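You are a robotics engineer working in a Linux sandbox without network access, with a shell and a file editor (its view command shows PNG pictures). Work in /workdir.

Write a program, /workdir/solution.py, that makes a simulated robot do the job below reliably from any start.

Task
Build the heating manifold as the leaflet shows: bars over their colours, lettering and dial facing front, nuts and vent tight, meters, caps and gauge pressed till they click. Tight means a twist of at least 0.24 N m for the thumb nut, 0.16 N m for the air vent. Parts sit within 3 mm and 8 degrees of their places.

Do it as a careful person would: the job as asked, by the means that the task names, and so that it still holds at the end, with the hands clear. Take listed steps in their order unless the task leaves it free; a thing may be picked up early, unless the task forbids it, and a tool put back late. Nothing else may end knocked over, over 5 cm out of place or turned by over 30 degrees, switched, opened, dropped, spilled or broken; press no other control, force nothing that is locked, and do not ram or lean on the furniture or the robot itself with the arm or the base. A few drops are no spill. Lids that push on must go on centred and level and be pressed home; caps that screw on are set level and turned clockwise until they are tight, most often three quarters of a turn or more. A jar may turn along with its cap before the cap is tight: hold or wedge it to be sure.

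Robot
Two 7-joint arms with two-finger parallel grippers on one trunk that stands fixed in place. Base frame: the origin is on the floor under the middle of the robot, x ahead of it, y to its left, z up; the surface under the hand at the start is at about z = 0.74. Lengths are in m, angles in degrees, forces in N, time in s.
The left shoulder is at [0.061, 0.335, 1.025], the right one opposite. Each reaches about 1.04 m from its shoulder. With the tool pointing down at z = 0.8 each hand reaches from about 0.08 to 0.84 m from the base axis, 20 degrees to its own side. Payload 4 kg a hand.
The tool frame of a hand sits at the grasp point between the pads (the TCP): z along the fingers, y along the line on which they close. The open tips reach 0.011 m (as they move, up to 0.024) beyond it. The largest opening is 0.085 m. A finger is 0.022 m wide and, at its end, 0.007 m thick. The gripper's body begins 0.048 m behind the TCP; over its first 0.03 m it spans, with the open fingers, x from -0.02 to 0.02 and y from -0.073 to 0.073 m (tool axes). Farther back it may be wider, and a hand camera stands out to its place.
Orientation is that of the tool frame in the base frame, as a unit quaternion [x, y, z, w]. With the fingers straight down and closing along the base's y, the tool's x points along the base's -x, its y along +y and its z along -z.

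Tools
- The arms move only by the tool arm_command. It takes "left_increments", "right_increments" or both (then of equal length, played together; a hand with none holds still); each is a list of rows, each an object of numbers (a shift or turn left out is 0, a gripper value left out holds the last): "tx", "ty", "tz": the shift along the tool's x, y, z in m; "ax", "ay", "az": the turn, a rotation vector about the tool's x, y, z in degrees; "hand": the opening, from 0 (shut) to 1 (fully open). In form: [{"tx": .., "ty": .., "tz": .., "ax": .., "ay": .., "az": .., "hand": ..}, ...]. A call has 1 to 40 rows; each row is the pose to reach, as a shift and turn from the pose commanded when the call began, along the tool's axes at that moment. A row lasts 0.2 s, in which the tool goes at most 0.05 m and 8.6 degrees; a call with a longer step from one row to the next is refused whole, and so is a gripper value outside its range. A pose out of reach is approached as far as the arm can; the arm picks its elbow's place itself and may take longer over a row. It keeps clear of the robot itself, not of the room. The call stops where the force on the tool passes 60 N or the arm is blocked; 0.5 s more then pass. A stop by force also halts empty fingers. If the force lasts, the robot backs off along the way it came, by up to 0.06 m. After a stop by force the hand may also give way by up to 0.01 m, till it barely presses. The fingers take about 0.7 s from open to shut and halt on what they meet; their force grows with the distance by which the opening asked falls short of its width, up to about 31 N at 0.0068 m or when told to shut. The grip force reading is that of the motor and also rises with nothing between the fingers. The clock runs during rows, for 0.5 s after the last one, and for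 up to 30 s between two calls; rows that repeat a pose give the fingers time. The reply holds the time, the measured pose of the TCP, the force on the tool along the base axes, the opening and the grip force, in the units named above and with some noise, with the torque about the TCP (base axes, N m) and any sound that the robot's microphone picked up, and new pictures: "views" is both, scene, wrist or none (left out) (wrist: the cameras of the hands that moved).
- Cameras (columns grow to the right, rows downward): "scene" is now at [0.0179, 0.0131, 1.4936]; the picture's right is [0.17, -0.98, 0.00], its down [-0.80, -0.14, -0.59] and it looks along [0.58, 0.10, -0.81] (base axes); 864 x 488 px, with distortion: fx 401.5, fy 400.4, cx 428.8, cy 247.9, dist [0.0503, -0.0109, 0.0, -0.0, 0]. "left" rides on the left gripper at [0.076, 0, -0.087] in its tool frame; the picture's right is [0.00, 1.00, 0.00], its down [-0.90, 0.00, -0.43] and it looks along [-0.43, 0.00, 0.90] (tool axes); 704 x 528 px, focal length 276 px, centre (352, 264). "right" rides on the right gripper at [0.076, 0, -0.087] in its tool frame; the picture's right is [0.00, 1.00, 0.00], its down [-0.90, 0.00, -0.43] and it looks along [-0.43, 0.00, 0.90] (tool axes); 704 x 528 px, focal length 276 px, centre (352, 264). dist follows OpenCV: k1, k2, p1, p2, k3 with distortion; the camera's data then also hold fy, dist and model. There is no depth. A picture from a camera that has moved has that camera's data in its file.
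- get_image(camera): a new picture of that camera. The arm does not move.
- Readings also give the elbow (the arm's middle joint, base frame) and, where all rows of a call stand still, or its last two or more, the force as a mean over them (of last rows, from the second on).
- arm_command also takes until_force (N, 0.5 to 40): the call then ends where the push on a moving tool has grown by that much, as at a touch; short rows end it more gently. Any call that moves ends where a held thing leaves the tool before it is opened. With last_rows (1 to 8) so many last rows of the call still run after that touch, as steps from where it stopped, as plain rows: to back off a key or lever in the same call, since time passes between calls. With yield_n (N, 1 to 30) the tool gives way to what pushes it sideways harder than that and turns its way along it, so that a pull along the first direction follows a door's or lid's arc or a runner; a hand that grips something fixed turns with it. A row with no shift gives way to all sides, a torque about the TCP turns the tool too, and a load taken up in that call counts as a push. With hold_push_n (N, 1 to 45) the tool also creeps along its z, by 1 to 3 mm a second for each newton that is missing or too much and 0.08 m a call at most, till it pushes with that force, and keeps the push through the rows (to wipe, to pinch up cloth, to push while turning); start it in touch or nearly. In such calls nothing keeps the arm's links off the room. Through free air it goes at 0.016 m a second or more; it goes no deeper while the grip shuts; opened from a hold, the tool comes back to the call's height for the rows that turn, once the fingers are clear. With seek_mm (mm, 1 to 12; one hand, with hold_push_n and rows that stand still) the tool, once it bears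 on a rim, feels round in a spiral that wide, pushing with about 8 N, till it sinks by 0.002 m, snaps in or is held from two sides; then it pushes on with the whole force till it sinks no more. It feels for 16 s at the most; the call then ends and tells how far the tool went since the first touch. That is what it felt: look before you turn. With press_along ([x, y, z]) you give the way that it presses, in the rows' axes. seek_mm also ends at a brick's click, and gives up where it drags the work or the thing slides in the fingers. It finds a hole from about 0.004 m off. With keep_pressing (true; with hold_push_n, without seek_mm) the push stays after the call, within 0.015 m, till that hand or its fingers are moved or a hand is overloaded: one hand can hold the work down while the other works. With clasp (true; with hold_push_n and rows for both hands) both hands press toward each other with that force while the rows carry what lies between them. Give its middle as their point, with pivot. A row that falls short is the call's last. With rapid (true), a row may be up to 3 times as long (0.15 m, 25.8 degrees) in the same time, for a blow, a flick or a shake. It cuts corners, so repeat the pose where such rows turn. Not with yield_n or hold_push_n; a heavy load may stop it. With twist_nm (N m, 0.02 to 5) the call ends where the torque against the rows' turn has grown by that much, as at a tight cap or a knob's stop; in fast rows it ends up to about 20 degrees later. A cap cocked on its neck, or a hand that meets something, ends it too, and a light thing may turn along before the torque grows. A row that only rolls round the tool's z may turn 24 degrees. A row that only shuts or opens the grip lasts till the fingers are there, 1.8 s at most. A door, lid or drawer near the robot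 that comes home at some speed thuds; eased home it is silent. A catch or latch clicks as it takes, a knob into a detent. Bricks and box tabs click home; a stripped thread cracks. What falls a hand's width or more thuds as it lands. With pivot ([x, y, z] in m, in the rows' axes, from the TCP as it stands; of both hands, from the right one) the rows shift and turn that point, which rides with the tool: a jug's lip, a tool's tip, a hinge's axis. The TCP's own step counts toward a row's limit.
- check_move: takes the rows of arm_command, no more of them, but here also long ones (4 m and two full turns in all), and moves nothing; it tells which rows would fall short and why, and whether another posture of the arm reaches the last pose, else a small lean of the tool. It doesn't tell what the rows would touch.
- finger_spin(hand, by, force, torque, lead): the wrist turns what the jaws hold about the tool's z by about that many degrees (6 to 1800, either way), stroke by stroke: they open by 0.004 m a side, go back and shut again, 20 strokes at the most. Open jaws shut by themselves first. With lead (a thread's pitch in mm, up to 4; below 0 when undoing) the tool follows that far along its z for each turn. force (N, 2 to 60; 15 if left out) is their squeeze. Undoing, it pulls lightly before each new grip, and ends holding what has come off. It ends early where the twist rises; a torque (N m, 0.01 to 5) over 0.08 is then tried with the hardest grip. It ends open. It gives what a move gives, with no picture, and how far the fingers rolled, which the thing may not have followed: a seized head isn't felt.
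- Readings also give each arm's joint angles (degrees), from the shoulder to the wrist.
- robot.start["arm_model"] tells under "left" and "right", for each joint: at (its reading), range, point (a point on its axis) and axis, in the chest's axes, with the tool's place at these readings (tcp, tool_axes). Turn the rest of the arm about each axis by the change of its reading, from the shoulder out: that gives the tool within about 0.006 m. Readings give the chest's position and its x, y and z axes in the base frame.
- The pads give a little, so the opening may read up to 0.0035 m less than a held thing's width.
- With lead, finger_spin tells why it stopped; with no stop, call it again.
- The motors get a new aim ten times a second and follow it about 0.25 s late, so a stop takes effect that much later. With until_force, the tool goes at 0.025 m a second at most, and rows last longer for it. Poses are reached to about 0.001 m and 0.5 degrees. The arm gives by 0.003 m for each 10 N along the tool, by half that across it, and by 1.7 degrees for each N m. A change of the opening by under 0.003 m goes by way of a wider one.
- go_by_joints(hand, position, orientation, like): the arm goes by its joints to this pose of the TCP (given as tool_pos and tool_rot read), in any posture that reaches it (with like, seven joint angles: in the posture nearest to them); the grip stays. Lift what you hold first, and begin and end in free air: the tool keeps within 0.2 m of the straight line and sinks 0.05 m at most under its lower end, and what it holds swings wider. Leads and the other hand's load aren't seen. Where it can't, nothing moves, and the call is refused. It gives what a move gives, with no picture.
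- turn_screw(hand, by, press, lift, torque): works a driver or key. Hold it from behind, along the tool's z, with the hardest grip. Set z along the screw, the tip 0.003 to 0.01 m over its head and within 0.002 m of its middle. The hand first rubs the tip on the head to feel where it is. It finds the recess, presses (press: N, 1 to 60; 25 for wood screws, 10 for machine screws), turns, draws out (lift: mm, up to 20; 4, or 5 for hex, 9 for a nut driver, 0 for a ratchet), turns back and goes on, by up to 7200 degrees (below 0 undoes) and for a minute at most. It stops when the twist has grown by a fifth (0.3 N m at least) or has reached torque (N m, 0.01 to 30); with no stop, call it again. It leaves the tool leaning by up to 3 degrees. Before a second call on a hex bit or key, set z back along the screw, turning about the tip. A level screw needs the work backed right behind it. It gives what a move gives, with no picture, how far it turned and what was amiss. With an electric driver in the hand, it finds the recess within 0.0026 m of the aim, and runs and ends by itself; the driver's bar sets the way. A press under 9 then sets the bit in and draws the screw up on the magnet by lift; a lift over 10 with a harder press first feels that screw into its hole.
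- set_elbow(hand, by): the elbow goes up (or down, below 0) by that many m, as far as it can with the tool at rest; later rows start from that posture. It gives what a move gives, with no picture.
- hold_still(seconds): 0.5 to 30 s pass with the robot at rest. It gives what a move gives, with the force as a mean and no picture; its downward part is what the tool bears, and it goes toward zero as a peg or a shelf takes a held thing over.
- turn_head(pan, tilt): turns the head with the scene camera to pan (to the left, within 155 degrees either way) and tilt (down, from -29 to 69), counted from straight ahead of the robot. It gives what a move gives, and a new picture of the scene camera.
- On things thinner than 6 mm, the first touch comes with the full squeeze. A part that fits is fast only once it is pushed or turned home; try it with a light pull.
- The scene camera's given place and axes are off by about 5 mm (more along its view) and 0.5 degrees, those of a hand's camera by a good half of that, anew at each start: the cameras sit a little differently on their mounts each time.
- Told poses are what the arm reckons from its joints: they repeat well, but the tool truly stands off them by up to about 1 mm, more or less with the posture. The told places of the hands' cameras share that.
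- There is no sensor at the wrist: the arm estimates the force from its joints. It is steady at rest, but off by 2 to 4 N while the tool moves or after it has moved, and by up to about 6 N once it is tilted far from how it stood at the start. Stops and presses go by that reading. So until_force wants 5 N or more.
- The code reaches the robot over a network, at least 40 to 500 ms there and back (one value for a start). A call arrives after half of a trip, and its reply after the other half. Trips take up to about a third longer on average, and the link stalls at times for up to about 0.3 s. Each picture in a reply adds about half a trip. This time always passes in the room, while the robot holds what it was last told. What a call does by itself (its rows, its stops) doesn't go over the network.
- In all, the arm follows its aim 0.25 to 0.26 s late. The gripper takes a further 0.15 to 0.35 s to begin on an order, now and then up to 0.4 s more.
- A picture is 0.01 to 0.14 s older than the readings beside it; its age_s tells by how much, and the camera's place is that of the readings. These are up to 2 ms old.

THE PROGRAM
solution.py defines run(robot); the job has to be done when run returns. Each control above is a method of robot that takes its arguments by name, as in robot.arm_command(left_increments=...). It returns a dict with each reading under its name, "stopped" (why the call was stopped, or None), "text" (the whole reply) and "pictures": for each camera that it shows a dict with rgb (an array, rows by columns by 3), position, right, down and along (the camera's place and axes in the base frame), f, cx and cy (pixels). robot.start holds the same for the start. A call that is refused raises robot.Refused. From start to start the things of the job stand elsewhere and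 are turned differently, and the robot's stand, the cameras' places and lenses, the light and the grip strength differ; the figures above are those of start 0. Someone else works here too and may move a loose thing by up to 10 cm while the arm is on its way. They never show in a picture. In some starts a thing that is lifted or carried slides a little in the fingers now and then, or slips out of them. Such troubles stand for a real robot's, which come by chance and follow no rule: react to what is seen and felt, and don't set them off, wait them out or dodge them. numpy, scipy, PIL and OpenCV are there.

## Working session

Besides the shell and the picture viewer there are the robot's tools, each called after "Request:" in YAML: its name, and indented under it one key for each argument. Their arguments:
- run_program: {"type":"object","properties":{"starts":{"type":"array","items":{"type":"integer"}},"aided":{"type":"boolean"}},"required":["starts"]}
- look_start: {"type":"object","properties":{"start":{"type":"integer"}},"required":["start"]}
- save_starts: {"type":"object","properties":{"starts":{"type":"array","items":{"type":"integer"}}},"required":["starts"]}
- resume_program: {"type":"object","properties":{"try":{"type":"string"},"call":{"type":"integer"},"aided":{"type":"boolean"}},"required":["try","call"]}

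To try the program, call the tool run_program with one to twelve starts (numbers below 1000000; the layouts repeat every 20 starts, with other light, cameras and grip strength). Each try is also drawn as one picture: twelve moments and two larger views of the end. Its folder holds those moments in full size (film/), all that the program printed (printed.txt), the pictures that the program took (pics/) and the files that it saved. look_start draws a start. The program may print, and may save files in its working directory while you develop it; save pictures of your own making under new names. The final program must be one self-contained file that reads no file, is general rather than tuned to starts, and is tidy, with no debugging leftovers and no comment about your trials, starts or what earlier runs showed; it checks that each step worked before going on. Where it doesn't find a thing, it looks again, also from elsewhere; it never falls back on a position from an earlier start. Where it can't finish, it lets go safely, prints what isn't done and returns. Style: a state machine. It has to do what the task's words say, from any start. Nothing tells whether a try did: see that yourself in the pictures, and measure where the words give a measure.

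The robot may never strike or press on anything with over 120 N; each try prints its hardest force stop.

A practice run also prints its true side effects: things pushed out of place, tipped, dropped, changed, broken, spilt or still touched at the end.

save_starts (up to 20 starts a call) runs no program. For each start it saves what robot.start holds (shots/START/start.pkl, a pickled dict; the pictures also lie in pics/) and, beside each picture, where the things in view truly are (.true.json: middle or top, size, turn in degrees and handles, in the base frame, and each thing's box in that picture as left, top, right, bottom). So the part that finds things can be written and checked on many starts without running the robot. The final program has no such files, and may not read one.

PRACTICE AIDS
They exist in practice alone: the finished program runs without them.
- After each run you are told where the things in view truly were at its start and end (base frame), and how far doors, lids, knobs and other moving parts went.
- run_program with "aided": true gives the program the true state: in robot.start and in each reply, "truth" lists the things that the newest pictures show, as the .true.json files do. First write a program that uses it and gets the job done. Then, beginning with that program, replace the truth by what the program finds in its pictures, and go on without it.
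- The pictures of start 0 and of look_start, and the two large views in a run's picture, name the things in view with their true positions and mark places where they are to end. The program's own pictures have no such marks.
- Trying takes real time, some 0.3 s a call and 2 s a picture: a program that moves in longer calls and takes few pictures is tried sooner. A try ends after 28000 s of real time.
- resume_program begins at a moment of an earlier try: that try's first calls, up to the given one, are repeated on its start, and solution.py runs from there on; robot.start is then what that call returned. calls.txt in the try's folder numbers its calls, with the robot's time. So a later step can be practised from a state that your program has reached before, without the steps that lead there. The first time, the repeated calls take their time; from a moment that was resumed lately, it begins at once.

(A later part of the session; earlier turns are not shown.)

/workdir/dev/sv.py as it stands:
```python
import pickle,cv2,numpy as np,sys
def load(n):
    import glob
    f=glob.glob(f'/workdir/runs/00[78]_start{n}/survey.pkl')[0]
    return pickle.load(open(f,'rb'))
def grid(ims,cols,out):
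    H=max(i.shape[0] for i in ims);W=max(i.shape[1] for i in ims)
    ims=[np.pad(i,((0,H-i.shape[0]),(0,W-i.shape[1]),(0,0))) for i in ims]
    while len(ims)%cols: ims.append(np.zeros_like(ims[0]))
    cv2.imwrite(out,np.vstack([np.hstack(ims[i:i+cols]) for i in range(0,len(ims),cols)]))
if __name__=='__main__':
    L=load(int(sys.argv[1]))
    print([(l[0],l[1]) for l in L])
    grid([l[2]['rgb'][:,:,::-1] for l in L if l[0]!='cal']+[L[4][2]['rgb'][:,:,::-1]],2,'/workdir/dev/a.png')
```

```bash
cd /workdir && cat src/e_arm.py src/f_plan.py
```

```text
# ----------------------------------------------------------------------------
# The arms
# ----------------------------------------------------------------------------

MOUNT = pose(76.3, 0, -86.5, pitch=-25.5) @ pose(yaw=90)   # the hand camera in the tool frame, as told
FARTHEST, NEAREST = 722.0, 270.0                           # of the wrist from the shoulder


class Setback(Exception):
    """A step did not go as planned."""


def course(stops, speed):
    """Rows of x, y, z, yaw, lean and roll from the first stop through the others, easing in and out of each leg."""
    rows = [stops[0]]
    for stop in stops[1:]:
        here = rows[-1]
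        count = max(norm((stop - here)[:3]) / speed, norm((stop - here)[3:]) / 7.0)
        if count > 0.02:
            paces = np.ones(int(np.ceil(count + 0.8)))
            paces[[0, -1]] = 0.6
            rows += [here + share * (stop - here) for share in np.cumsum(paces) / paces.sum()]
    return np.array(rows)


def thinned(poses):
    """The way from the first pose on, with further poses wherever a step is too long for one row."""
    result = []
    for last, tool in zip(poses, poses[1:]):
        turn, shift = Rotation.from_matrix(last[:3, :3].T @ tool[:3, :3]).as_rotvec(), (tool - last)[:3, 3]
        count = int(max(np.degrees(norm(turn)) / 8.0, norm(shift) / 47.0)) + 1
        result += [frame(last[:3, :3] @ Rotation.from_rotvec(turn * share).as_matrix(), last[:3, 3] + shift * share)
                   for share in np.arange(1, count + 1) / count]
    return result or poses


def expect_free(reply):
    if reply["stopped"]:
        raise Setback(reply["stopped"])


class Arm:
    def __init__(self, robot, side):
        self.robot, self.side = robot, side
        self.sign = 1 if side == "left" else -1
        model = robot.start["arm_model"][side]
        chest = frame(np.array(robot.start["chest axes"]).T, 1000 * np.array(robot.start["chest position"]))
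        self.shoulder, elbow, wrist, tcp = carry(chest, 1000 * np.array([*model["point"][1::2], model["tcp"]]))
        self.upper, self.fore, self.hand = norm(elbow - self.shoulder), norm(wrist - elbow), norm(tcp - wrist)
        self.mount, self.bench_tint = MOUNT, None
        self.datum = np.zeros(3)    # the told position less the one that agrees with BENCH_Z
        self.calibrated = self.parked = self.clicked = False
        self.read(robot.start)

    def read(self, reply):
        self.reply = reply
        rotation = Rotation.from_quat(reply[self.side + "_tool_rot"])
        self.tool = frame(rotation.as_matrix(), 1000 * np.array(reply[self.side + "_tool_pos"]) - self.datum)
        self.width = 1000 * reply[self.side + "_gripper_width"]
        self.joints = reply[self.side + "_joint angles"]
        self.clicked |= "snap" in str(reply.get("heard"))
        return reply

    def call(self, control, **arguments):
        self.parked = False
        try:
            return self.read(getattr(self.robot, control)(**arguments))
        except self.robot.Refused as refusal:
            raise Setback(f"{control} was refused: {refusal}")

    def view(self):
        """The hand camera's picture of the last reply."""
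        picture = self.reply["pictures"][self.side]
        tool = frame((camera_place(picture) @ inv(MOUNT))[:3, :3], self.tool[:3, 3])
        view = View(picture, tool @ self.mount, [(gripper_shape(round(self.width), False), tool)], self.bench_tint)
        self.bench_tint = view.bench_tint
        return view

    # -- reach

    def wrist(self, tool):
        return tool[:3, 3] - self.hand * tool[:3, 2] - self.shoulder

    def winding(self, tool):
        """The hand's yaw from the arm's plane, 0 to 360; the last joint's stop lies at 0."""
        return (yaw_of(tool) - heading(self.wrist(tool))) % 360

    def wrist_angles(self, tool):
        """The last three joint angles at a pose, with the elbow on top."""
        wrist, upper, fore = self.wrist(tool), self.upper, self.fore
        reach = np.clip(norm(wrist), NEAREST / 2, FARTHEST)
        bend = np.degrees(np.arccos((reach ** 2 - upper ** 2 - fore ** 2) / (2 * upper * fore)))
        lift = np.degrees(np.arccos(wrist[2] / norm(wrist))
                          - np.arccos((reach ** 2 + upper ** 2 - fore ** 2) / (2 * reach * upper)))
        hand = pose(yaw=heading(wrist), pitch=lift + bend).T @ tool
        return heading(hand[:2, 2]), tilt_of(hand), heading([hand[2, 0], -hand[2, 1]])

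    def within_reach(self, tool, about=None):
        """The pose tilted about a point (the TCP) just enough to be reached, and that tilt."""
        about = tool[:3, 3] if about is None else about
        outward = pose(*about, heading(about - self.shoulder))
        tilted, tilt = tool, 0.0
        while norm(self.wrist(tilted)) > FARTHEST and tilt < 50:
            tilt += 0.25
            tilted = outward @ pose(pitch=-tilt) @ inv(outward) @ tool
        return tilted, tilt

    def coordinates(self, tool=None):
        """x, y, z, yaw, lean and roll of a pose or of the hand, with the yaw counted so as not to cross the stop."""
        winding = 180 - self.sign * self.joints[6] if tool is None else self.winding(tool)
        tool = self.tool if tool is None else tool
        yaw, pitch, roll = Rotation.from_matrix((tool @ pose(pitch=180))[:3, :3]).as_euler("ZYX", degrees=True)
        near = heading(self.wrist(tool)) + winding
        return np.array([*tool[:3, 3], near + wrap(yaw - near), -pitch, roll])

    # -- motion

    def follow(self, poses, opening=None, **options):
        """Go through the poses, one row each."""
        while poses:
            rows = []
            for tool in poses[:40]:
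                step = inv(self.tool) @ tool
                turn = Rotation.from_matrix(step[:3, :3]).as_rotvec(degrees=True)
                if norm(turn) > 160:
                    break
                rows.append(dict(zip(("tx", "ty", "tz", "ax", "ay", "az"), map(float, [*step[:3, 3] / 1000, *turn]))))
                if opening is not None:
                    rows[-1]["hand"] = float(min(opening / FULL_OPENING, 1))
            poses = poses[len(rows):]
            extras = {key: value for key, value in options.items() if key != "views" or not poses}
            if self.call("arm_command", **{self.side + "_increments": rows}, **extras)["stopped"]:
                break
        return self.reply

    def travel(self, target, clearance, cruise, depth, **options):
        """Go to the target, or above it, keeping the TCP over the height that `clearance` asks of each pose.

        The hand turns and crosses nearly upright, no deeper in than x = `depth`, and no lower than `cruise`;
        where that is None, as low as may be.
        """
        def needed(stop):
            return clearance(self.within_reach(tool_pose(*stop[:2], max(stop[2], BENCH_Z + 150), *stop[3:]))[0])

        self.raise_elbow()
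        here, there = self.coordinates(), self.coordinates(target)
        there[2] = max(there[2], needed(there))
        corners = [np.r_[min(depth, stop[0]), stop[1:4], np.clip(stop[4:], -15, 15)] for stop in (here, there)]
        if norm((there - here)[:2]) < 50 and abs(wrap(there[3] - here[3])) < 20:
            corners, cruise, there[3] = [], 0.0, here[3] + wrap(there[3] - here[3])
        way = course([here, *corners, there], 38)
        between = [0.0, *map(needed, (way[1:] + way[:-1]) / 2), 0.0]
        lows = np.max([list(map(needed, way)), between[1:], between[:-1]], 0)
        if cruise is None:
            lows[0], lows[-1], way[:, 2] = max(lows[0], here[2]), there[2], min(here[2], there[2])
        else:
            lows[1:-1] = np.maximum(lows[1:-1], cruise)
        rows = np.arange(len(way))
        way[:, 2] = np.maximum(way[:, 2], (lows - 24 * np.maximum(abs(rows[:, None] - rows) - 0.5, 0)).max(1))
        stops = [*course([here, way[0]], 38)[1:], *way[1:], *course([way[-1], there], 38)[1:]]
        poses = thinned([self.tool] + [self.within_reach(tool_pose(*stop))[0] for stop in stops])
        expect_free(self.follow(poses, **options))
        if not alike(self.tool, poses[-1], 9, 3):
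            raise Setback(f"the {self.side} arm fell short of its goal")

    def line(self, target, speed, about=None, **options):
        """Straight to the target, tilted about a point if it is out of reach."""
        here, there = self.coordinates(), self.coordinates(self.within_reach(target, about)[0])
        there[3] = here[3] + wrap(there[3] - here[3])
        poses = [tool_pose(*stop) for stop in course([here, there], speed)]
        return self.follow(poses[1:] or poses, **options)

    def grip(self, opening, **options):
        return self.follow([self.tool], opening, **options)

    def raise_elbow(self):
        """Keep the elbow above the line from shoulder to wrist, away from walls."""
        if abs(self.joints[2]) > 25:
            self.call("set_elbow", hand=self.side, by=0.3)


# ----------------------------------------------------------------------------
# The leaflet's steps, and choosing an arm and a grip for each move
# ----------------------------------------------------------------------------

@dataclass(eq=False)
class Job:
    name: str
    kind: Kind
    base: "Job"             # whose part carries this one; None for the bracket
    seat: np.ndarray        # in the frame of that part
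    entry: float            # it may first touch this far above its seat
    short: float = 4.5      # and it is on once it is this near
    clicks: bool = False
    twist: float = 0.0      # N m that it has to resist once it is screwed tight
    thread: float = 0.0     # it rests this far above its seat before it is screwed down
    thing: Thing = None     # the part, once it is set on
    turning: bool = False   # it has been turned onto its thread
    fast: bool = False      # it has clicked, is tight or needs neither
    sure: bool = False      # it has been seen or felt there since
    done: bool = False


def leaflet_jobs():
    red = Job("red bar", RED_BAR, None, pose(0, -ROW_Y, CRADLE_Z), 22)
    blue = Job("blue bar", BLUE_BAR, None, pose(0, ROW_Y, CRADLE_Z), 22)
    studs, ports = list(enumerate((-STUD_X, STUD_X), 1)), list(enumerate(PORT_X[:3], 1))
    return [red, blue,
            *(Job(f"strap {n}", STRAP, None, pose(x, 0, 66, 90), 27, 2.0) for n, x in studs),
            *(Job(f"thumb nut {n}", NUT, None, pose(x, 0, 81.7), 17, twist=0.24, thread=7.5) for n, x in studs),
            *(Job(f"insert {n}", INSERT, blue, pose(x, 0, 31, 30), 13) for n, x in ports),
            *(Job(f"cap {n}", CAP, blue, pose(x, 0, 30), 32, clicks=True) for n, x in ports),
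            Job("air vent", VENT, blue, pose(PORT_X[3], 0, 32), 13, twist=0.16, thread=4.9),
            *(Job(f"meter {n}", METER, red, pose(x, 0, 32, 30), 13, clicks=True) for n, x in ports),
            *(Job(f"collar {n}", COLLAR, red, pose(x, 0, 30), 62) for n, x in ports),
            Job("gauge", GAUGE, red, pose(PORT_X[3], 0, 32), 13, clicks=True)]


@dataclass(eq=False)
class Plan:
    arm: Arm
    thing: Thing
    grip: Grip
    goal: np.ndarray        # the thing's pose as it is let go
    result: Thing = None    # what then stands on the bench or in stock; None on the manifold
    swing: int = 0          # how far the hand can turn it to either side


def same_poses(kind, place):
    """The poses at which a kind is as it is at this one."""
    return [place @ pose(yaw=yaw) for yaw in range(0, 360, kind.repeat or 15)]


def squeezed(held, grip):
    """The pose in the tool's frame that a part takes as the fingers centre and square it."""
    pinch = (grip.place @ grip.pinch())[:3, 3]
    turn = Rotation.align_vectors([[0, 1, 0]], [held[:3, :3] @ grip.place[:3, 1]])[0].as_matrix() @ held[:3, :3]
    return frame(turn, carry(held, pinch) * [1, 0, 1] - turn @ pinch)


def reach_in(kind, grip):
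    """How far the hand has to back out of a grip to be clear of the part."""
    points = carry(inv(grip.place), kind.shape.skin)
    return gripper_tip(grip.width) - points[abs(points[:, 0]) < 20, 2].min() + 5


def posture_cost(arm, tool, rise, most_tilt):
    """How awkward a pose is for an arm that must also reach `rise` higher; infinite if it cannot."""
    wrist = arm.wrist(tool)
    across = max(0.0, -arm.sign * tool[1, 3], -arm.sign * (wrist + arm.shoulder)[1])
    ahead = (wrist + arm.shoulder)[0] - across / 2
    if across > 270 or ahead < 100 or not NEAREST < norm(wrist) < FARTHEST + 40 or not 35 <= arm.winding(tool) <= 325:
        return np.inf
    twist, nod, spin = arm.wrist_angles(tool)
    tilt = arm.within_reach(raised(tool, rise))[1] / most_tilt
    if tilt > 1 or abs(twist) > 100 or not 20 <= nod <= 112 or abs(spin) > 145:
        return np.inf
    return 20 * tilt + 80 * tilt ** 2 + (spin / 60) ** 2 + (twist / 40) ** 2 + (across / 100) ** 2


class Planner:
    """Weighs the ways to take one thing and to set it down. Tool poses that have failed count against a way."""

    def __init__(self, bench, arms, thing, failed):
        self.bench, self.arms, self.thing, self.failed = bench, arms, thing, failed
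        self.known = {}

    def crowding(self, grip, tool):
        hand = gripper_shape(grip.opening)
        if carry(tool, hand.corners)[:, 2].min() < BENCH_Z + 1:
            return np.inf
        gaps = self.bench.gaps(hand, tool, self.thing)
        return np.inf if gaps.min() < 1 else 0.5 * (np.maximum(9 - gaps, 0) ** 2).sum()

    def cost(self, arm, grip, place, rise, most_tilt):
        tool = place @ grip.place
        key = (arm, grip.opening, rise, most_tilt, np.int32(np.rint(tool * 50)).tobytes())
            cost = posture_cost(arm, tool, rise, most_tilt)
            if cost < np.inf:
                failures = sum(other is arm and alike(tool, where, 25, 25) for other, where in self.failed)
                cost += self.crowding(grip, tool) + (60 * failures if failures < 2 else np.inf)
            self.known[key] = cost

    def best(self, grips, goals, rise):
        """The best plan among the grips and the goals, each a pose and what results there; or None."""
        least, best = np.inf, None
        for grip, arm in itertools.product(sorted(grips, key=lambda grip: grip.cost), self.arms):
            if grip.cost >= least:
                break
            first = grip.cost + self.cost(arm, grip, self.thing.place, 15, 8)
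            for goal, result in goals:
                if first < least and (total := first + self.cost(arm, grip, goal, rise, 3.5)) < least:
                    least, best = total, Plan(arm, self.thing, grip, goal, result)
        return best

    def to_seat(self, seat, rise):
        kind = self.thing.kind
        return self.best(kind.grips, [(goal, None) for goal in same_poses(kind, seat)], rise)

    def righting_cost(self, kind, place):
        """How awkward it is to right a part on the spot."""
        goals = [pose(*place[:3, 3], yaw) @ kind.righting.release for yaw in range(0, 360, 30)]
        return min(grip.cost + self.cost(arm, grip, place, 15, 8) + min(self.cost(arm, grip, goal, 15, 3.5) for goal in goals)
                   for grip in kind.righting.grips for arm in self.arms)

    def to_bench(self, way):
        """A move to a free spot, if possible such that the next one can be made from there."""
        results = [Thing(way.result, pose(*spot, yaw)) for spot in self.bench.free_spots(self.thing)
                   for yaw in range(0, 360, 30)]
        handy = [result for result in results if not way.result.righting or self.righting_cost(way.result, result.place) < 60]
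        plans = (self.best(way.grips, [(result.place @ way.release, result) for result in choice], 15)
                 for choice in (handy, results))
        return next(filter(None, plans), None)

    def next_move(self, seat, rise):
        """Straight to the seat if that can be done, else turned upright or brought to a better spot."""
        thing, kind = self.thing, self.thing.kind
        if kind.righting:
            thing.place = min(same_poses(kind, thing.place), key=lambda place: self.righting_cost(kind, place))
        plan = self.to_bench(kind.righting) if kind.righting else self.to_seat(seat, rise)
        cramped = plan and kind.righting and self.crowding(plan.grip, thing.place @ plan.grip.place) > 8 and all(
            norm(spot - thing.place[:3, 3]) > 25 for spot in self.bench.free_spots(thing))
        if (not plan or cramped or thing.holder is thing) and kind not in (RED_BAR, BLUE_BAR):
            return self.aside() or plan or self.to_drag()
        return plan

    def aside(self):
        """A move to a free spot, the same way up."""
        return self.to_bench(Way(self.thing.kind.grips, pose(), self.thing.kind))

    def to_drag(self):
        """For a thing that leaves no room for a grip: the shut fingers press on its top and draw it into the open."""
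        kind, goal = self.thing.kind, self.bench.way_out(self.thing)
        touches = grips(0, kind.shape.corners[:, 2].max(), leans=(0, 15, -15), slack=0)
        middle = pose(*kind.paint[0][1].mean(0)[:2])
        return self.best([replace(grip, place=middle @ grip.place) for grip in touches], [(goal, self.thing)], 15)

    def in_place(self):
        """A grip on the thing where it sits."""
        return self.best(self.thing.kind.grips, [(self.thing.place, None)], 0)

    def to_turn(self):
        """The grip on a round thing that allows the longest strokes about its axis."""
        plans, spot = [], self.thing.place[:3, 3]
        for arm, grip in itertools.product(self.arms, self.thing.kind.grips):
            if abs(wrap(yaw_of(grip.place) - 180)) < 1:
                grip, place = replace(grip, opening=round(grip.width + 9)), pose(*spot, heading(spot - arm.shoulder))
                costs = np.cumsum([sum(self.cost(arm, grip, place @ pose(yaw=side * yaw), 0, 2.5) for side in (1, -1))
                                   for yaw in range(0, 76, 15)])
                steps = np.isfinite(costs).sum() - 1
                if steps >= 2:
                    plans.append((grip.cost + costs[steps] / steps / 4 - 10 * steps, Plan(arm, self.thing, grip, place, swing=15 * steps)))
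        return min(plans, key=lambda entry: entry[0], default=(0, None))[1]
```

```bash
cd /workdir && sed -n 1,300p src/g_machine.py
```

```text
# ----------------------------------------------------------------------------
# The state machine. Each state is a method that returns the next one.
# ----------------------------------------------------------------------------

MOST_TRIES = 12          # setbacks and extra moves in one job
PITCH = 1.25             # of the threads


class Builder:
    def __init__(self, robot):
        self.robot = robot
        self.arms = [Arm(robot, side) for side in ("left", "right")]
        self.bench, self.jobs = Bench(), leaflet_jobs()
        self.arm, self.job, self.plan = self.arms[0], None, None
        self.calibrated = False
        self.held = None        # the pose of the carried part in the tool's frame
        self.inside = False     # the fingers are at a part
        self.spots = None       # where a search has yet to look
        self.clues = []         # where it begins
        self.failed = []        # arms and tool poses at which this job has met a setback
        self.tries = 0

    def run(self, state):
        while state:
            try:
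                state = state()
            except Setback as setback:
                print(f"{self.job.name if self.job else 'survey'}: {setback}")
                self.tries += 1
                state = self.recover if self.tries < MOST_TRIES + 3 else self.finish

    # -- getting to know the bench

    def survey(self):
        """Find the leaflet and the bracket with the head camera."""
        for arm in self.arms:
            self.park(arm)
        for pan, tilt in ((0, 52), (15, 45), (-15, 58)):
            picture = self.arm.call("turn_head", pan=pan, tilt=tilt)["pictures"]["scene"]
            view = View(picture, camera_place(picture), [(gripper_shape(FULL_OPENING), arm.tool) for arm in self.arms])
            sights, area = [(view, view.clear())], (range(200, 1000, 6), range(-750, 750, 6), [BENCH_Z])
            leaflets = candidates(sights, LEAFLET, [pose()], dots(*area), 0.7)
            brackets = candidates(sights, BRACKET, turns(BRACKET, 5), dots(*area), 0.65)
            if leaflets and brackets:
                self.bench.leaflet, self.bench.bracket.place = leaflets[0], brackets[0]
                return self.calibrate
        raise Setback("the bracket or the leaflet is not in sight")

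    def calibrate(self):
        """Look round with each hand, and learn from the bracket just where its camera sits."""
        bench, overviews, all_views = self.bench, [], []
        for arm in self.arms[::-1]:
            self.use(arm)
            tools = [bench.leaflet @ tool_pose(x, arm.sign * 320, 300, 180, lean) for x, lean in ((-400, 0), (-150, -8))]
            middle = bench.bracket.place[:3, 3]
            for winding, lean, aside in ((180, -20, 20), (110, 20, 0), (50, 0, 0), (260, 15, 0)):
                tools.append(tool_pose(*middle, heading(middle - arm.shoulder) + winding, lean) @ pose(aside, 0, -185))
            views = [self.picture(tool) for tool in tools]
            nearby = candidates([(view, view.clear()) for view in views[2:]], BRACKET,
                                [bench.bracket.place @ pose(yaw=yaw) for yaw in np.arange(-6, 6.1, 1.5)],
                                dots(range(-42, 43, 3), range(-42, 43, 3), [0]), 0.6)
            if not nearby:
                raise Setback("the bracket is not where it was seen")
            terms = [(view, lambda x, view=view: inv(view.place @ pose(*x[:6])) @ nearby[0] @ pose(*x[6:]))
                     for view in views]
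            x, quality = align(BRACKET.shape, terms, (3, 3, 4, 0.15, 0.15, 0.15, 10, 10, 3, 2), 20)
            if quality < 0.5:
                raise Setback(f"the {arm.side} camera could not be set true")
            bench.bracket.place = raised(nearby[0] @ pose(*x[6:]), -x[8])
            arm.mount = arm.mount @ pose(*x[:6])
            arm.datum[2] += x[8]
            arm.read(arm.reply)
            for view in views:
                view.place = raised(view.place @ pose(*x[:6]), -x[8])
            overviews.append(views[1])
            all_views = views[2:] + all_views + views[:2]
        leaflets = candidates([(view, view.clear()) for view in overviews], LEAFLET, [bench.leaflet],
                              dots(range(-44, 45, 2), range(-160, 161, 2), [0]), 0.6)
        if leaflets:
            bench.leaflet = fit(overviews, LEAFLET.shape, leaflets[0], (5, 5), 5)[0]
        bench.find_missing(overviews)
        for view in all_views:
            bench.notice(view)
        self.calibrated = True
        return self.choose

    def search(self):
        """Look at the next spot for what is lacking."""
        bench, views = self.bench, []
        spot, winding = self.spots.pop(0)
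        self.use(self.arms[0 if spot[1] > 0 else 1])
        x, y = max(spot[0], 380), spot[1]
        outward = np.array([x, y]) - self.arm.shoulder[:2]
        for yaw in heading(outward) + winding, heading(outward) + winding - 100:
            views.append(self.picture(tool_pose(x, y, BENCH_Z + 160, yaw, -15 * (norm(outward) > 420))))
            bench.find_missing(views[-1:])
            bench.check_rack(views[-1], self.lacking())
            bench.notice(views[-1])
            if not self.lacking() & bench.astray:
                return self.choose
        for part in self.lacking() & bench.astray:
            bench.find_perched(views, part, spot)
        return self.choose

    # -- one part after the other

    def choose(self):
        """Decide what comes next."""
        bench = self.bench
        self.job, self.plan = next((job for job in self.jobs if not job.done), None), None
        if not self.job or self.tries >= MOST_TRIES:
            return self.finish
        if not self.calibrated:
            return self.survey
        if not bench.missing and not self.lacking():
            self.spots, self.clues = None, []
        elif self.spots is None:
            self.spots = self.search_spots()
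        if self.spots:
            return self.search
        bench.missing = [thing for thing in bench.missing if apart(thing.place, NOWHERE) < 1]
        if self.job.thing:
            return self.inspect
        taken = [job.thing for job in self.jobs]
        things = [thing for thing in bench.located() if thing.kind.part is self.job.kind and thing not in taken]
        things.sort(key=lambda thing: (not thing.kind.righting and thing.holder is not thing,
                                       apart(thing.place, self.seat_place())))
        in_the_way = [other for other in bench.loose() for thing in things
                      if apart(other.place, thing.place) < other.kind.shape.radius + thing.kind.shape.radius + 15]
        for thing in things + in_the_way:
            self.plan = self.plan_move(thing, self.arms)
            if self.plan:
                return self.approach
        self.tries += 3
        self.spots = self.search_spots()
        raise Setback(f"no {self.job.kind.name} " + ("can be taken hold of" if things else "is in sight"))

    def approach(self):
        """Go over the part and see just where it is."""
        bench, plan, thing = self.bench, self.plan, self.plan.thing
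        self.use(plan.arm)
        for extra in (0, 50):
            view = self.picture(raised(self.hover(plan), extra))
            if thing.holder:
                place = bench.match(view, thing, (3, 3, 0))
                if place is not None:
                    thing.place = place
                    break
            else:
                shown = [other for other in bench.notice(view)
                         if other.kind is thing.kind and apart(other.place, thing.place) < 15]
                if shown:
                    thing = shown[0]
                    break
                if thing not in bench.things:
                    return self.miss(thing)
        else:
            return self.miss(thing)
        self.plan = self.plan_move(thing, [self.arm])
        if not self.plan:
            raise Setback(f"the {thing.kind.name} is out of this hand's reach")
        return self.grasp if self.plan.grip.width else self.drag

    def drag(self):
        """Draw a part away from what hems it in."""
        arm, plan = self.arm, self.plan
        tool = plan.thing.place @ plan.grip.place
        self.travel(self.hover(plan))
        arm.grip(0)
        self.inside = True
        expect_free(arm.line(raised(tool, 8), 10))
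        arm.line(raised(tool, -8), 2.5, until_force=6)
        arm.line(plan.goal @ inv(plan.thing.place) @ arm.tool, 3, hold_push_n=7)
        plan.thing.place, self.failed = plan.goal, []
        self.tries += 1
        self.withdraw()
        return self.choose

    def grasp(self):
        arm, plan = self.arm, self.plan
        self.enter(15)
        self.held = squeezed(inv(arm.tool) @ plan.thing.place, plan.grip)
        self.bench.things.remove(plan.thing)
        expect_free(arm.line(raised(arm.tool, 22), 8))
        self.tries += bool(plan.result)
        return self.set_down if plan.result else self.carry

    def carry(self):
        """Bring the part over its seat, and see how it and the manifold lie."""
        job, plan = self.job, self.plan
        for extra, reach in ((22, 4), (50, 10)):
            view = self.picture(raised(plan.goal @ inv(self.held), job.entry + extra))
            self.follow_slide(view)
            change = self.bench.track(view, self.base(), reach, [(job.kind.shape, self.arm.tool @ self.held)])
            if change is not None:
                plan.goal = change @ plan.goal
                return self.seat
        self.miss_manifold()
        raise Setback("the manifold is not where it was")

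    def seat(self):
        arm, job, plan = self.arm, self.job, self.plan
        if not self.lower(job.entry, job.short) and not (self.tries % 3 and "two sides" in str(arm.reply["stopped"])):
            expect_free(arm.line(raised(arm.tool, job.entry), 8))
            self.tries += 1
            if self.tries % 3:
                return self.carry
            self.bench.astray.add(job.kind)
            self.miss_manifold()
            raise Setback("it does not go on")
        self.held = None
        self.set_on(Thing(job.kind, plan.goal))
        return self.press if job.clicks else self.release

    def press(self):
        """Push the part home, harder at each further try."""
        if not self.arm.clicked:
            self.arm.line(raised(self.arm.tool, -9), 1.5, until_force=min(18 + 8 * self.tries, 38))
        return self.release

    def tighten(self):
        """Run the part down with a light grip; then turn it with the hardest, past the point where the fingers slip."""
        job, swing, grip = self.job, self.plan.swing, self.plan.grip
        height = max(0.0, (job.thing.place - self.seat_place())[2, 3])
        strokes = int(np.ceil((height + 0.3) / PITCH * 180 / swing))
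        job.turning, idle = True, [0.0]
        for _ in range(strokes):
            self.turn(swing, grip.opening)
            idle.append(self.turn(-swing, grip.width - 3.5, height / strokes))
        swing = min(swing, 45)
        for _ in range(5):
            self.turn(swing, grip.opening)
            twists = sorted(self.turn(yaw, 0) for yaw in np.linspace(swing, -swing, 9)[1:])
            if np.mean(twists[-4:]) - np.median(idle) >= job.twist:
                job.fast = True
                return self.release
        raise Setback("it does not get tight")

    def release(self):
        self.withdraw()
        self.job.fast |= self.job.clicks and self.arm.clicked
        return self.inspect

    def inspect(self):
        """Look at the part on its seat. Where a doubt remains, or it isn't fast yet, the fingers go back to it."""
        job, bench = self.job, self.bench
        seen = None
        for view in self.views_of(job.thing):
            place = bench.match(view, job.thing, (2, 2, 3), (0, 7, 13))
            if place is not None:
                seen = place
                if apart(place, job.thing.place) < 2.6 and abs(place - job.thing.place)[2, 3] < 3.5:
                    job.sure = True
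                    break
        else:
            if seen is not None and job.turning:
                job.thing.place, job.fast = seen, job.fast and self.tries > 2
                self.tries += 1
            elif seen is not None and not (job.fast and job.clicks) and self.tries < 6:
                job.thing.place, job.thing = seen, None
                raise Setback("it does not sit as it should")
        if not job.fast or not job.sure:
            return self.regrip if self.tries < MOST_TRIES else self.finish
        job.done, self.tries, self.failed = True, 0, []
        return self.choose

    def regrip(self):
        """Take hold of the part where it sits: to screw it down, to try it with a light pull or to feel that it is there."""
        job = self.job
        planner = Planner(self.bench, self.arms, job.thing, self.failed)
        self.plan = planner.to_turn() if job.twist else planner.in_place()
        if not self.plan:
            raise Setback("no hand can get at it")
        job.thing.place = self.plan.goal
        self.use(self.plan.arm)
        arm = self.arm
        place = self.bench.match(self.picture(self.hover(self.plan)), job.thing, (2, 2, 0))
        if place is not None:
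            job.thing.place = place
        try:
            self.enter(0)
        except Setback:
            if place is None:
                self.miss(job.thing)
                job.thing = None
            raise
        job.sure, arm.clicked = True, False
        if job.twist and not job.fast:
            return self.tighten
        if job.clicks and not job.fast:
            self.tries += 1
            job.fast = bool(arm.line(raised(arm.tool, 4), 0.8, until_force=6)["stopped"])
            return self.release if job.fast else self.press
        return self.release

    def set_down(self):
        """Stand the part on the bench, or put it back where it came from."""
        plan = self.plan
        entry = 13 if plan.result.holder else 5
        self.follow_slide(self.picture(raised(plan.goal @ inv(self.held), entry + 20)))
```

```bash
cd /workdir && sed -n 301,540p src/g_machine.py
```

```text
        self.lower(entry, beyond=2.0 if plan.result.holder else 0.3)
        self.held = None
        self.bench.things.append(plan.result)
        self.withdraw()
        return self.choose

    # -- when a step has gone wrong, and the end

    def recover(self):
        """Get the hand free, with the part put back if it still has it."""
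        arm, plan, job = self.arm, self.plan, self.job
        if self.held is not None:
            arm.grip(0)
            if self.holds():
                self.failed.append((arm, plan.goal @ plan.grip.place))
                plan.goal, plan.result = plan.thing.place, plan.thing
                return self.set_down
            held, self.held = self.held, None
            self.bench.astray.add(plan.thing.kind.part)
            if not plan.result and alike(arm.tool @ held, plan.goal, job.entry + 8, 30):
                self.set_on(Thing(job.kind, plan.goal))
                self.clues += [arm.tool[:3, 3], plan.thing.place[:3, 3]]
            else:
                self.clues += list(np.linspace(arm.tool[:3, 3], plan.thing.place[:3, 3], 3))
                if plan.thing.kind in (RED_BAR, BLUE_BAR):
                    self.bench.things.append(plan.thing)
            self.spots, self.inside = None, False
        elif plan:
            self.failed.append((arm, plan.thing.place @ plan.grip.place))
        self.withdraw()
        return self.choose

    def finish(self):
        """Let go, move the hands clear and tell what isn't done."""
        try:
            if self.held is not None:
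                self.arm.line(raised(self.arm.tool, BENCH_Z - self.arm.tool[2, 3]), 5, until_force=6)
                self.held = None
            if self.inside:
                self.withdraw()
            for arm in self.arms:
                self.park(arm)
        except Setback as setback:
            print(f"The hands could not be parked: {setback}")
        undone = [job.name for job in self.jobs if not job.done]
        print("Not done: " + ", ".join(undone) if undone else "The manifold is built.")

    # -- bookkeeping

    def base(self):
        """What carries the present job's part."""
        return self.job.base.thing if self.job.base else self.bench.bracket

    def seat_place(self):
        return self.base().place @ self.job.seat

    def plan_move(self, thing, arms):
        job, planner = self.job, Planner(self.bench, arms, thing, self.failed)
        if thing.kind.part is not job.kind:
            return planner.aside()
        return planner.next_move(raised(self.seat_place(), job.thread), job.entry)

    def set_on(self, thing):
        job = self.job
        job.thing, job.fast, job.turning, job.sure = thing, not job.clicks and not job.twist, False, False
        thing.holder = self.bench.bracket
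        self.bench.things.append(thing)

    def lacking(self):
        """The kinds of which fewer parts are known than the leaflet calls for."""
        wanted, known = [job.kind for job in self.jobs], [thing.kind.part for thing in self.bench.things]
        return {kind for kind in wanted if known.count(kind) < wanted.count(kind)}

    def miss(self, thing):
        """Note that a part is not where it was."""
        bench = self.bench
        print(f"{self.job.name}: the {thing.kind.name} is not where it was")
        if thing.holder and thing.holder.kind is STAND:
            bench.missing.append(thing.holder)
        elif thing in bench.things:
            bench.things.remove(thing)
            bench.missing += [bench.rack] * (thing.holder is bench.rack)
        bench.astray.add(thing.kind.part)
        self.tries += 1
        self.clues.insert(0, thing.place[:3, 3])
        self.spots = None
        return self.choose

    def miss_manifold(self):
        self.bench.missing.append(self.bench.bracket)
        self.clues, self.spots = [self.bench.bracket.place[:3, 3]], None

    def search_spots(self):
        """Places to look at, each with the hand's winding: the clues, then the whole bench from two sides."""
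        bench = self.bench
        area = list(carry(bench.leaflet, dots((-400, -240, -100), (-500, -260, 0, 240, 460), [0])))
        if self.clues:
            area += list(carry(bench.bracket.place, dots((-60, 60), [0], [0])))
        area.sort(key=lambda spot: norm(spot - (self.clues or [self.arm.tool[:3, 3]])[0]))
        return [(spot, 180) for spot in self.clues + area] + [(spot, 280) for spot in area]

    # -- motions

    def use(self, arm):
        for other in self.arms:
            if other is not arm:
                self.park(other)
        self.arm = arm

    def park(self, arm):
        """Let an arm wait high at its own side."""
        if not arm.parked:
            self.arm, self.inside = arm, False
            self.travel(tool_pose(350, self.bench.leaflet[1, 3] + arm.sign * 400, BENCH_Z + 330, 180))
            arm.raise_elbow()
            arm.parked = True

    def travel(self, target, **options):
        """Move the working arm clear of everything on the bench; a part is carried no higher than need be."""
        arm, bench, loaded = self.arm, self.bench, self.held is not None
        body = gripper_shape(round(arm.width)).skin
        body = np.vstack([body, carry(self.held, self.plan.thing.kind.shape.skin) if loaded
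                          else gripper_shape(FULL_OPENING).skin])
        relief = cv2.dilate(bench.relief(), cv2.getStructuringElement(cv2.MORPH_ELLIPSE, (7, 7)))
        unknown = 145 if bench.missing else 38 if self.spots or not loaded else 0
        relief = np.maximum(relief, BENCH_Z + unknown)

        def clearance(tool):
            points = carry(tool, body)
            return tool[2, 3] + (relief[tuple(cells(points).T[::-1])] - points[:, 2]).max() + 12

        depth = bench.leaflet[0, 3] - 20 - (0.7 * self.plan.thing.kind.shape.radius if loaded else 0)
        arm.travel(target, clearance, None if loaded else BENCH_Z + 140, depth, **options)

    def picture(self, target):
        self.travel(target, views="wrist")
        return self.arm.view()

    def views_of(self, thing):
        """Pictures of a part on the manifold: the last one taken, if any, then two from other sides."""
        if self.arm.side in self.arm.reply.get("pictures", {}):
            yield self.arm.view()
        self.use(self.arms[0 if thing.place[1, 3] > 0 else 1])
        for winding in (110, 250):
            yaw = heading(thing.place[:3, 3] - self.arm.shoulder) + winding
            view = self.picture(tool_pose(*thing.place[:3, 3] + [0, 0, 90], yaw))
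            if self.bench.track(view, self.base(), 10) is None:
                self.miss_manifold()
                raise Setback("the manifold is not where it was")
            yield view

    @staticmethod
    def hover(plan):
        return plan.thing.place @ plan.grip.place @ pose(z=-reach_in(plan.thing.kind, plan.grip) - 20)

    def enter(self, rise):
        """Put the fingers round the part and close them, in a pose from which the hand can still rise."""
        arm, plan = self.arm, self.plan
        thing, grip = plan.thing, plan.grip
        higher = raised(thing.place @ grip.place, rise)
        tool = raised(arm.within_reach(higher, (higher @ grip.pinch())[:3, 3])[0], -rise)
        if apart(arm.tool, self.hover(plan)) > 15 or not alike(arm.tool, self.hover(plan), 80, 12):
            self.travel(self.hover(plan))
        arm.grip(grip.opening)
        self.inside = True
        expect_free(arm.line(tool @ pose(z=-reach_in(thing.kind, grip)), 20))
        arm.line(tool, 5, until_force=12)
        if not alike(arm.tool, tool, 3.5, 5):
            raise Setback("the fingers met something")
        arm.grip(0)
        self.check_hold()

    def holds(self):
        return abs(self.arm.width - self.plan.grip.width) < 4

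    def check_hold(self):
        if not self.holds():
            raise Setback(f"the fingers are {self.arm.width:.0f} mm apart, and not on the part")

    def follow_slide(self, view):
        """See how far the part has slid in the fingers."""
        self.check_hold()
        pinch = self.plan.grip.pinch()
        shape = self.plan.thing.kind.shape.moved(inv(pinch) @ self.held)
        start = self.arm.tool @ pinch
        spread = (2, 0.4, 2, 0, 2.5)
        seeds = [raised(start, -drop) for drop in (0, 5, 10, 15)] + [start @ pose(x) for x in (-6, 6)]
        fits = [fit([view], shape, seed, spread, 4) for seed in seeds]
        place, quality = max(fits, key=lambda result: result[1] + 0.08 * (result is fits[0]))
        if place is not fits[0][0]:
            place, quality = fit([view], shape, place, spread, 4)
        slide = inv(start) @ place
        if quality > 0.4 and (abs(slide[0, 3]) > 1.6 or abs(slide[2, 3]) > 2 or tilt_of(slide) > 3.5):
            self.held = pinch @ slide @ inv(pinch) @ self.held

    def lower(self, entry, short=4.5, beyond=2.0):
        """Let the part down to its goal, feeling for the way in if it meets a rim; tells whether it got there."""
        arm, goal = self.arm, self.plan.goal
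        arm.clicked = False
        above, below = raised(goal, entry + 3), raised(goal, -beyond)
        expect_free(arm.line(above @ inv(self.held), 10, above[:3, 3]))
        arm.line(below @ inv(self.held), 2.5, goal[:3, 3], until_force=8)
        self.check_hold()
        if not arm.clicked and (arm.tool @ self.held - goal)[2, 3] > short and entry > 5:
            arm.follow([arm.tool] * 5, hold_push_n=12, seek_mm=4, press_along=(-arm.tool[2, :3]).tolist(), views="wrist")
            self.follow_slide(arm.view())
        return arm.clicked or (arm.tool @ self.held - goal)[2, 3] < short + 1

    def turn(self, yaw, opening, sink=0.0):
        """Set the fingers, swing the hand round the part's axis to this yaw and tell the twist that it meets there.

        The motion is taken from where the hand stands: a part that bends it aside must not be steered against.
        """
        arm, grip, thing = self.arm, self.plan.grip, self.job.thing
        here = wrap(yaw_of(inv(thing.place) @ arm.tool @ inv(grip.place)))
        tools = [thing.place @ pose(z=-share * sink, yaw=here + share * (yaw - here)) @ grip.place
                 for share in np.linspace(0, 1, int(abs(yaw - here) / (8 if opening else 4)) + 2)]
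        tools = [arm.within_reach(tool, (tool @ grip.pinch())[:3, 3])[0] for tool in tools]
        expect_free(arm.follow([arm.tool @ inv(tools[0]) @ tool for tool in tools], opening))
        thing.place = raised(thing.place, -sink)
        if opening < grip.width:
            self.check_hold()
        return arm.reply[arm.side + "_ft_torque"][2]

    def withdraw(self):
        """Let go, back out along the fingers, rise clear of everything and open wide for a picture."""
        arm, plan = self.arm, self.plan
        if self.inside:
            arm.grip(max(plan.grip.opening, arm.width))
            arm.line(arm.tool @ pose(z=-reach_in(plan.thing.kind, plan.grip)), 8)
            self.inside = False
        self.travel(raised(arm.tool, 15))
        arm.grip(FULL_OPENING, views="wrist")


def run(robot):
    builder = Builder(robot)
    builder.run(builder.choose)
```

```bash
cd /workdir && cat dev/mk.py dev/h_mix.py dev/lib.py dev/why.py dev/t10.py; ls dev runs
```

```text
"""mk.py [final] [ck=path] [state=name] [hook=file]"""
import sys,glob
src=''.join(open(f).read() for f in sorted(glob.glob('/workdir/src/[a-z]_*.py')))
if 'final' not in sys.argv:
    cfg=dict(a.split('=',1) for a in sys.argv[1:])
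    if 'ck' in cfg: cfg['ck']=sorted(glob.glob('/workdir/runs/'+cfg['ck']+'*'))[0]; print(cfg['ck'])
    hook=open('/workdir/dev/'+cfg['hook']).read() if 'hook' in cfg else ''
    src+=open('/workdir/dev/tail.py').read().replace('__CFG__',repr(cfg)).replace('__HOOK__',hook)
open('/workdir/solution.py','w').write(src); compile(src,'s','exec')
import random
DROP = dict(done=set(), drag=set(), armed=None, searches=0, rng=None)
_carry0, _follow0, _search0, _choose1, _move0, _seton0 = Builder.carry, Arm.follow, Builder.search, Builder.choose, Builder.plan_move, Builder.set_on
def rng(self):
    if DROP['rng'] is None: DROP['rng'] = random.Random(int(self.bench.bracket.place[0, 3]) + int(CFG.get('seed', 0)))
    return DROP['rng']
def carry_(self):
    chance = dict(e.split(':') for e in CFG.get('p', '').split(',') if e)
    p = next((float(v) for k, v in chance.items() if k in self.job.name), 0 if 'bar' in self.job.name else float(CFG.get('rest', 0.3)))
    if self.job.name not in DROP['done']:
        DROP['done'].add(self.job.name); DROP['searches'] = 0
        if rng(self).random() < p: DROP['armed'] = self
    return _carry0(self)
def follow_(self, poses, opening=None, **options):
    b = DROP['armed']
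    if b is None: return _follow0(self, poses, opening, **options)
    DROP['armed'] = None
    k = min(rng(b).randrange(3, 12), len(poses) - 1)
    poses = (poses + [poses[-1]] * 3)[:k + 3]; rows = []
    for i, tool in enumerate(poses[:40]):
        step = inv(self.tool) @ tool; turn = Rotation.from_matrix(step[:3, :3]).as_rotvec(degrees=True)
        rows.append(dict(zip(("tx", "ty", "tz", "ax", "ay", "az"), map(float, [*step[:3, 3] / 1000, *turn]))))
        if i >= k - 2: rows[-1]['hand'] = min(1.0, (b.plan.grip.width + 6) / 85)
    self.call("arm_command", **{self.side + "_increments": rows})
    self.grip(0)
    LOG('>> HOOK drop', b.job.name, np.round(poses[k][:3, 3]).tolist())
    raise Setback('slip')
def skip(self, why):
    print('HOOK skip', self.job.name, why); self.jobs.remove(self.job); self.tries, self.failed, self.spots, self.clues = 0, [], None, []
    DROP['searches'] = 0
def search_(self):
    DROP['searches'] += 1
    if DROP['searches'] > 9 and self.job.name in DROP['done']:
        skip(self, 'not found'); return self.choose
    return _search0(self)
def choose_(self):
    if self.job and self.job in self.jobs and self.tries >= 11: skip(self, 'tries')
    return _choose1(self)
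def move_(self, thing, arms):
    key = (self.job.name, thing.kind.name)
    if key not in DROP['drag'] and not thing.holder:
        DROP['drag'].add(key)
        if rng(self).random() < float(CFG.get('drag', 0)) * (3 if thing.kind.rest is not None else 1): DROP['want'] = key
    if DROP.get('want') == key:
        plan = Planner(self.bench, arms, thing, self.failed).to_drag()
        if plan:
            if len(arms) == 1: DROP['want'] = None; LOG('>> HOOK drag', thing.kind.name, xyz(thing.place), 'to', xyz(plan.goal))
            return plan
    return _move0(self, thing, arms)
def seton_(self, thing):
    _seton0(self, thing)
    if self.job.twist and not CFG.get('tight'): self.job.fast = True
def print(*a): LOG('>>', *a); ('HOOK skip' in str(a[0]) or 'Traceback' in str(a[0]) or str(a[0]).startswith(('Not done', 'The man'))) and _print(*a)
Builder.carry, Arm.follow, Builder.search, Builder.choose, Builder.plan_move, Builder.set_on = carry_, follow_, search_, choose_, move_, seton_
import glob,pickle,sys,time,json,re,os,builtins
exec(''.join(open(f).read() for f in sorted(glob.glob('/workdir/src/[a-z]_*.py'))))
sys.path.insert(0,'/workdir/dev')
from sv import load,grid as sheet
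np.set_printoptions(suppress=True,precision=2,linewidth=170)
builtins._G=globals()
KINDS={v.name:v for v in list(globals().values())+FALLEN if isinstance(v,Kind)}
def mkview(l,mount=None,tint=None,block=()):
    tag,side,p,tool,w,truth=l
    if side=='scene': v=View(p,camera_place(p),block)
    else:
        t=frame((camera_place(p)@inv(MOUNT))[:3,:3],tool[:3,3])
        v=View(p,t@(MOUNT if mount is None else mount),[(gripper_shape(round(w),False),t)],tint); v.tool=t
    v.rgb=np.ascontiguousarray(p['rgb']); v.tag=tag; v.side=side
    return v
def xyz(T): return np.r_[T[:3,3],wrap(yaw_of(T))]
def draw(view,items,scale=2,crop=None,blockers=()):
    im=cv2.resize(view.rgb[:,:,::-1],None,fx=scale,fy=scale,interpolation=cv2.INTER_CUBIC).copy(); U=[]
    for shape,place in items:
        if not shape.drawn: continue
        _,uv,_=view.outline(shape,inv(view.place)@place,blockers); U.append(uv)
        for u in (uv+0.5)*scale-0.5: cv2.circle(im,tuple(np.round(u*16).astype(int)),10,(0,255,0),-1,cv2.LINE_AA,4)
    if crop is not None and sum(map(len,U)):
        U=np.vstack(U); lo=np.maximum((U.min(0)-crop)*scale,0).astype(int); hi=((U.max(0)+crop)*scale).astype(int); im=im[lo[1]:hi[1],lo[0]:hi[0]]
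    return im
def records(): return pickle.load(open('/workdir/dev/ds.pk','rb'))
def rview(r):
    p=json.load(open(r['file'][:-3]+'json')); p['rgb']=cv2.imread(r['file'])[:,:,::-1].copy()
    t=frame((camera_place(p)@inv(MOUNT))[:3,:3],r['pos'])
    v=View(p,t@r['mount'],[(gripper_shape(round(r['width']),False),t)],r['tint']); v.tool=t; v.rgb=p['rgb']; return v
def rbench(r):
    b=Bench(); b.missing=[]; b.leaflet=r['leaflet']; T=lambda g,h=None:[Thing(globals()[n],p.copy(),h) for n,p in r[g] if n!='STAND']
    b.bracket.place=r['manifold'][0][1]; b.things=[b.bracket]+T('manifold',b.bracket)[1:]+T('holders')+T('stock',b.rack)+T('loose'); return b
class _U(pickle.Unpickler):
    def persistent_load(s,i): return None if i in('robot','reply') else KINDS[i]
def ck(run,call):
    """builder at the last checkpoint at or before a call"""
    fs=sorted((f for f in glob.glob(f'/workdir/runs/{run}/ck/*.pk') if int(os.path.basename(f)[:4])<=call),key=lambda f:(os.path.basename(f)[:4],os.path.getmtime(f)))
    return _U(open(fs[-1],'rb')).load()
def pics(run):
    """call -> (file, side, told position, width)"""
    d='/workdir/runs/'+run; fs=[f for f in sorted(glob.glob(d+'/pics/*.png'),key=lambda f:int(os.path.basename(f).split('_')[0])) if 'scene' not in f and not os.path.basename(f).startswith('000')]
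    out={}
    for l in open(d+'/log.txt'):
        m=re.search(r"#(\d+) t\d+ arm_co (\w).*'views'.*-> (\[.*?\]) w([\d.]+)",l)
        if m: out[int(m[1])]=(fs[len(out)],m[2],eval(m[3]),float(m[4]))
    return out
def pview(run,call,b=None):
    f,side,pos,w=pics(run)[call]; b=b or ck(run,call-1); arm=b.arms[side=='r']
    v=rview(dict(file=f,pos=np.array(pos)-arm.datum,mount=arm.mount,width=w,tint=arm.bench_tint)); return v,b
def why(v,b,at,r=30):
    known,clear=b.shapes(*b.loose()),b.clear(v,*b.loose()); out=[]
    for kind,place in [(o.kind,o.place) for o in b.loose()]+[*b.guesses(v,clear)]:
        if apart(place,pose(*at))<r:
            whole=v.sees(carry(inv(v.place)@place,kind.shape.skin[::3]))[1].mean(); s0=stands_out(v,clear,kind,place)
            p,q=fit([v],kind.shape,place,(3,3,0,10*bool(kind.repeat)),4,known); out.append((round(q+stands_out(v,clear,kind,p),2),kind.name,xyz(p).round(1)[[0,1,3]].tolist(),'whole %.2f s0 %.2f q %.2f'%(whole,s0,q)))
    seen=set()
    for o in sorted(out,reverse=True):
        if o[1] not in seen: print('   ',*o); seen.add(o[1])
    if not out: print('    no guess')
exec(open('/workdir/dev/lib.py').read())
import collections
R=[r for r in records() if r['state']=='approach' and r['thing'][0] in('STRAP','NUT','INSERT','CAP','COLLAR')]
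bad=0;E=collections.defaultdict(list);t0=time.time()
for r in R:
    v=rview(r); b=rbench(r); pl=r['thing'][1]; kind=globals()[r['thing'][0]]
    if len(sys.argv)>1: b.astray=set(SCATTERED)|{METER,VENT}
    n=len(b.loose()); old=[(t.kind,t.place) for t in b.loose()]
    F=b.notice(v); f=[t for t in F if t.kind is kind and apart(t.place,pl)<15]
    odd=[(t.kind.name,xyz(t.place)[:2]) for t in F if not any(k is t.kind and apart(p,t.place)<15 for k,p in old)]
    if not f or odd or len(b.loose())!=n: print(r['run'],r['call'],kind.name,len(f),odd,len(b.loose())-n)
    if f: E[kind.name].append(apart(f[0].place,r['after']))
print({k:(len(e),np.round(np.sort(e)[-3:],1)) for k,e in E.items()},(time.time()-t0)/len(R))
dev:
a.png
b.png
ba.py
c.png
cal0.pkl
cal1.pkl
cal_0.pkl
cal_1.pkl
cal_10.pkl
cal_12.pkl
cal_14.pkl
cal_16.pkl
cal_19.pkl
cal_2.pkl
cal_3.pkl
cal_4.pkl
cal_5.pkl
cal_7.pkl
crop.py
ds.pk
ds.py
ev.sh
evs.sh
geo.py
h1.py
h_drop.py
h_mix.py
klib.py
lg.sh
lib.py
m0.png
m1.png
m2.png
m3.png
m4.png
meas.py
mk.py
mlib.py
mont.py
slides.py
sub.py
sv.py
t1.py
t10.py
t11.py
t12.py
t13.py
t14.py
t15.py
t16.py
t17.py
t18.py
t19.py
t2.py
t20.py
t21.py
t22.py
t23.py
t24.py
t25.py
t26.py
t27.py
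t3.py
t4.py
t5.py
t6.py
t7.py
t8.py
t9.py
tail.py
tl.sh
vis0.py
why.py

runs:
002_start4
003_start0
004_start0
005_start0
006_start0
007_start0
007_start2
008_start1
008_start10
008_start12
008_start14
008_start16
008_start19
008_start3
008_start4
008_start5
008_start7
009_start0
010_start0
011_start0
012_start10
012_start11
012_start12
012_start3
012_start4
012_start5
012_start6
012_start7
012_start8
012_start9
013_start11
013_start6
014_start100
014_start101
014_start102
014_start103
014_start104
014_start105
014_start107
014_start110
014_start112
014_start114
015_start112
016_start112
017_start114
018_start11
018_start113
018_start116
018_start118
018_start119
018_start5
018_start6
018_start9
019_start9
020_start9
021_start15
021_start8
022_start217
023_start200
023_start202
023_start203
023_start206
023_start207
023_start208
023_start209
023_start211
023_start212
023_start214
023_start215
023_start219
```

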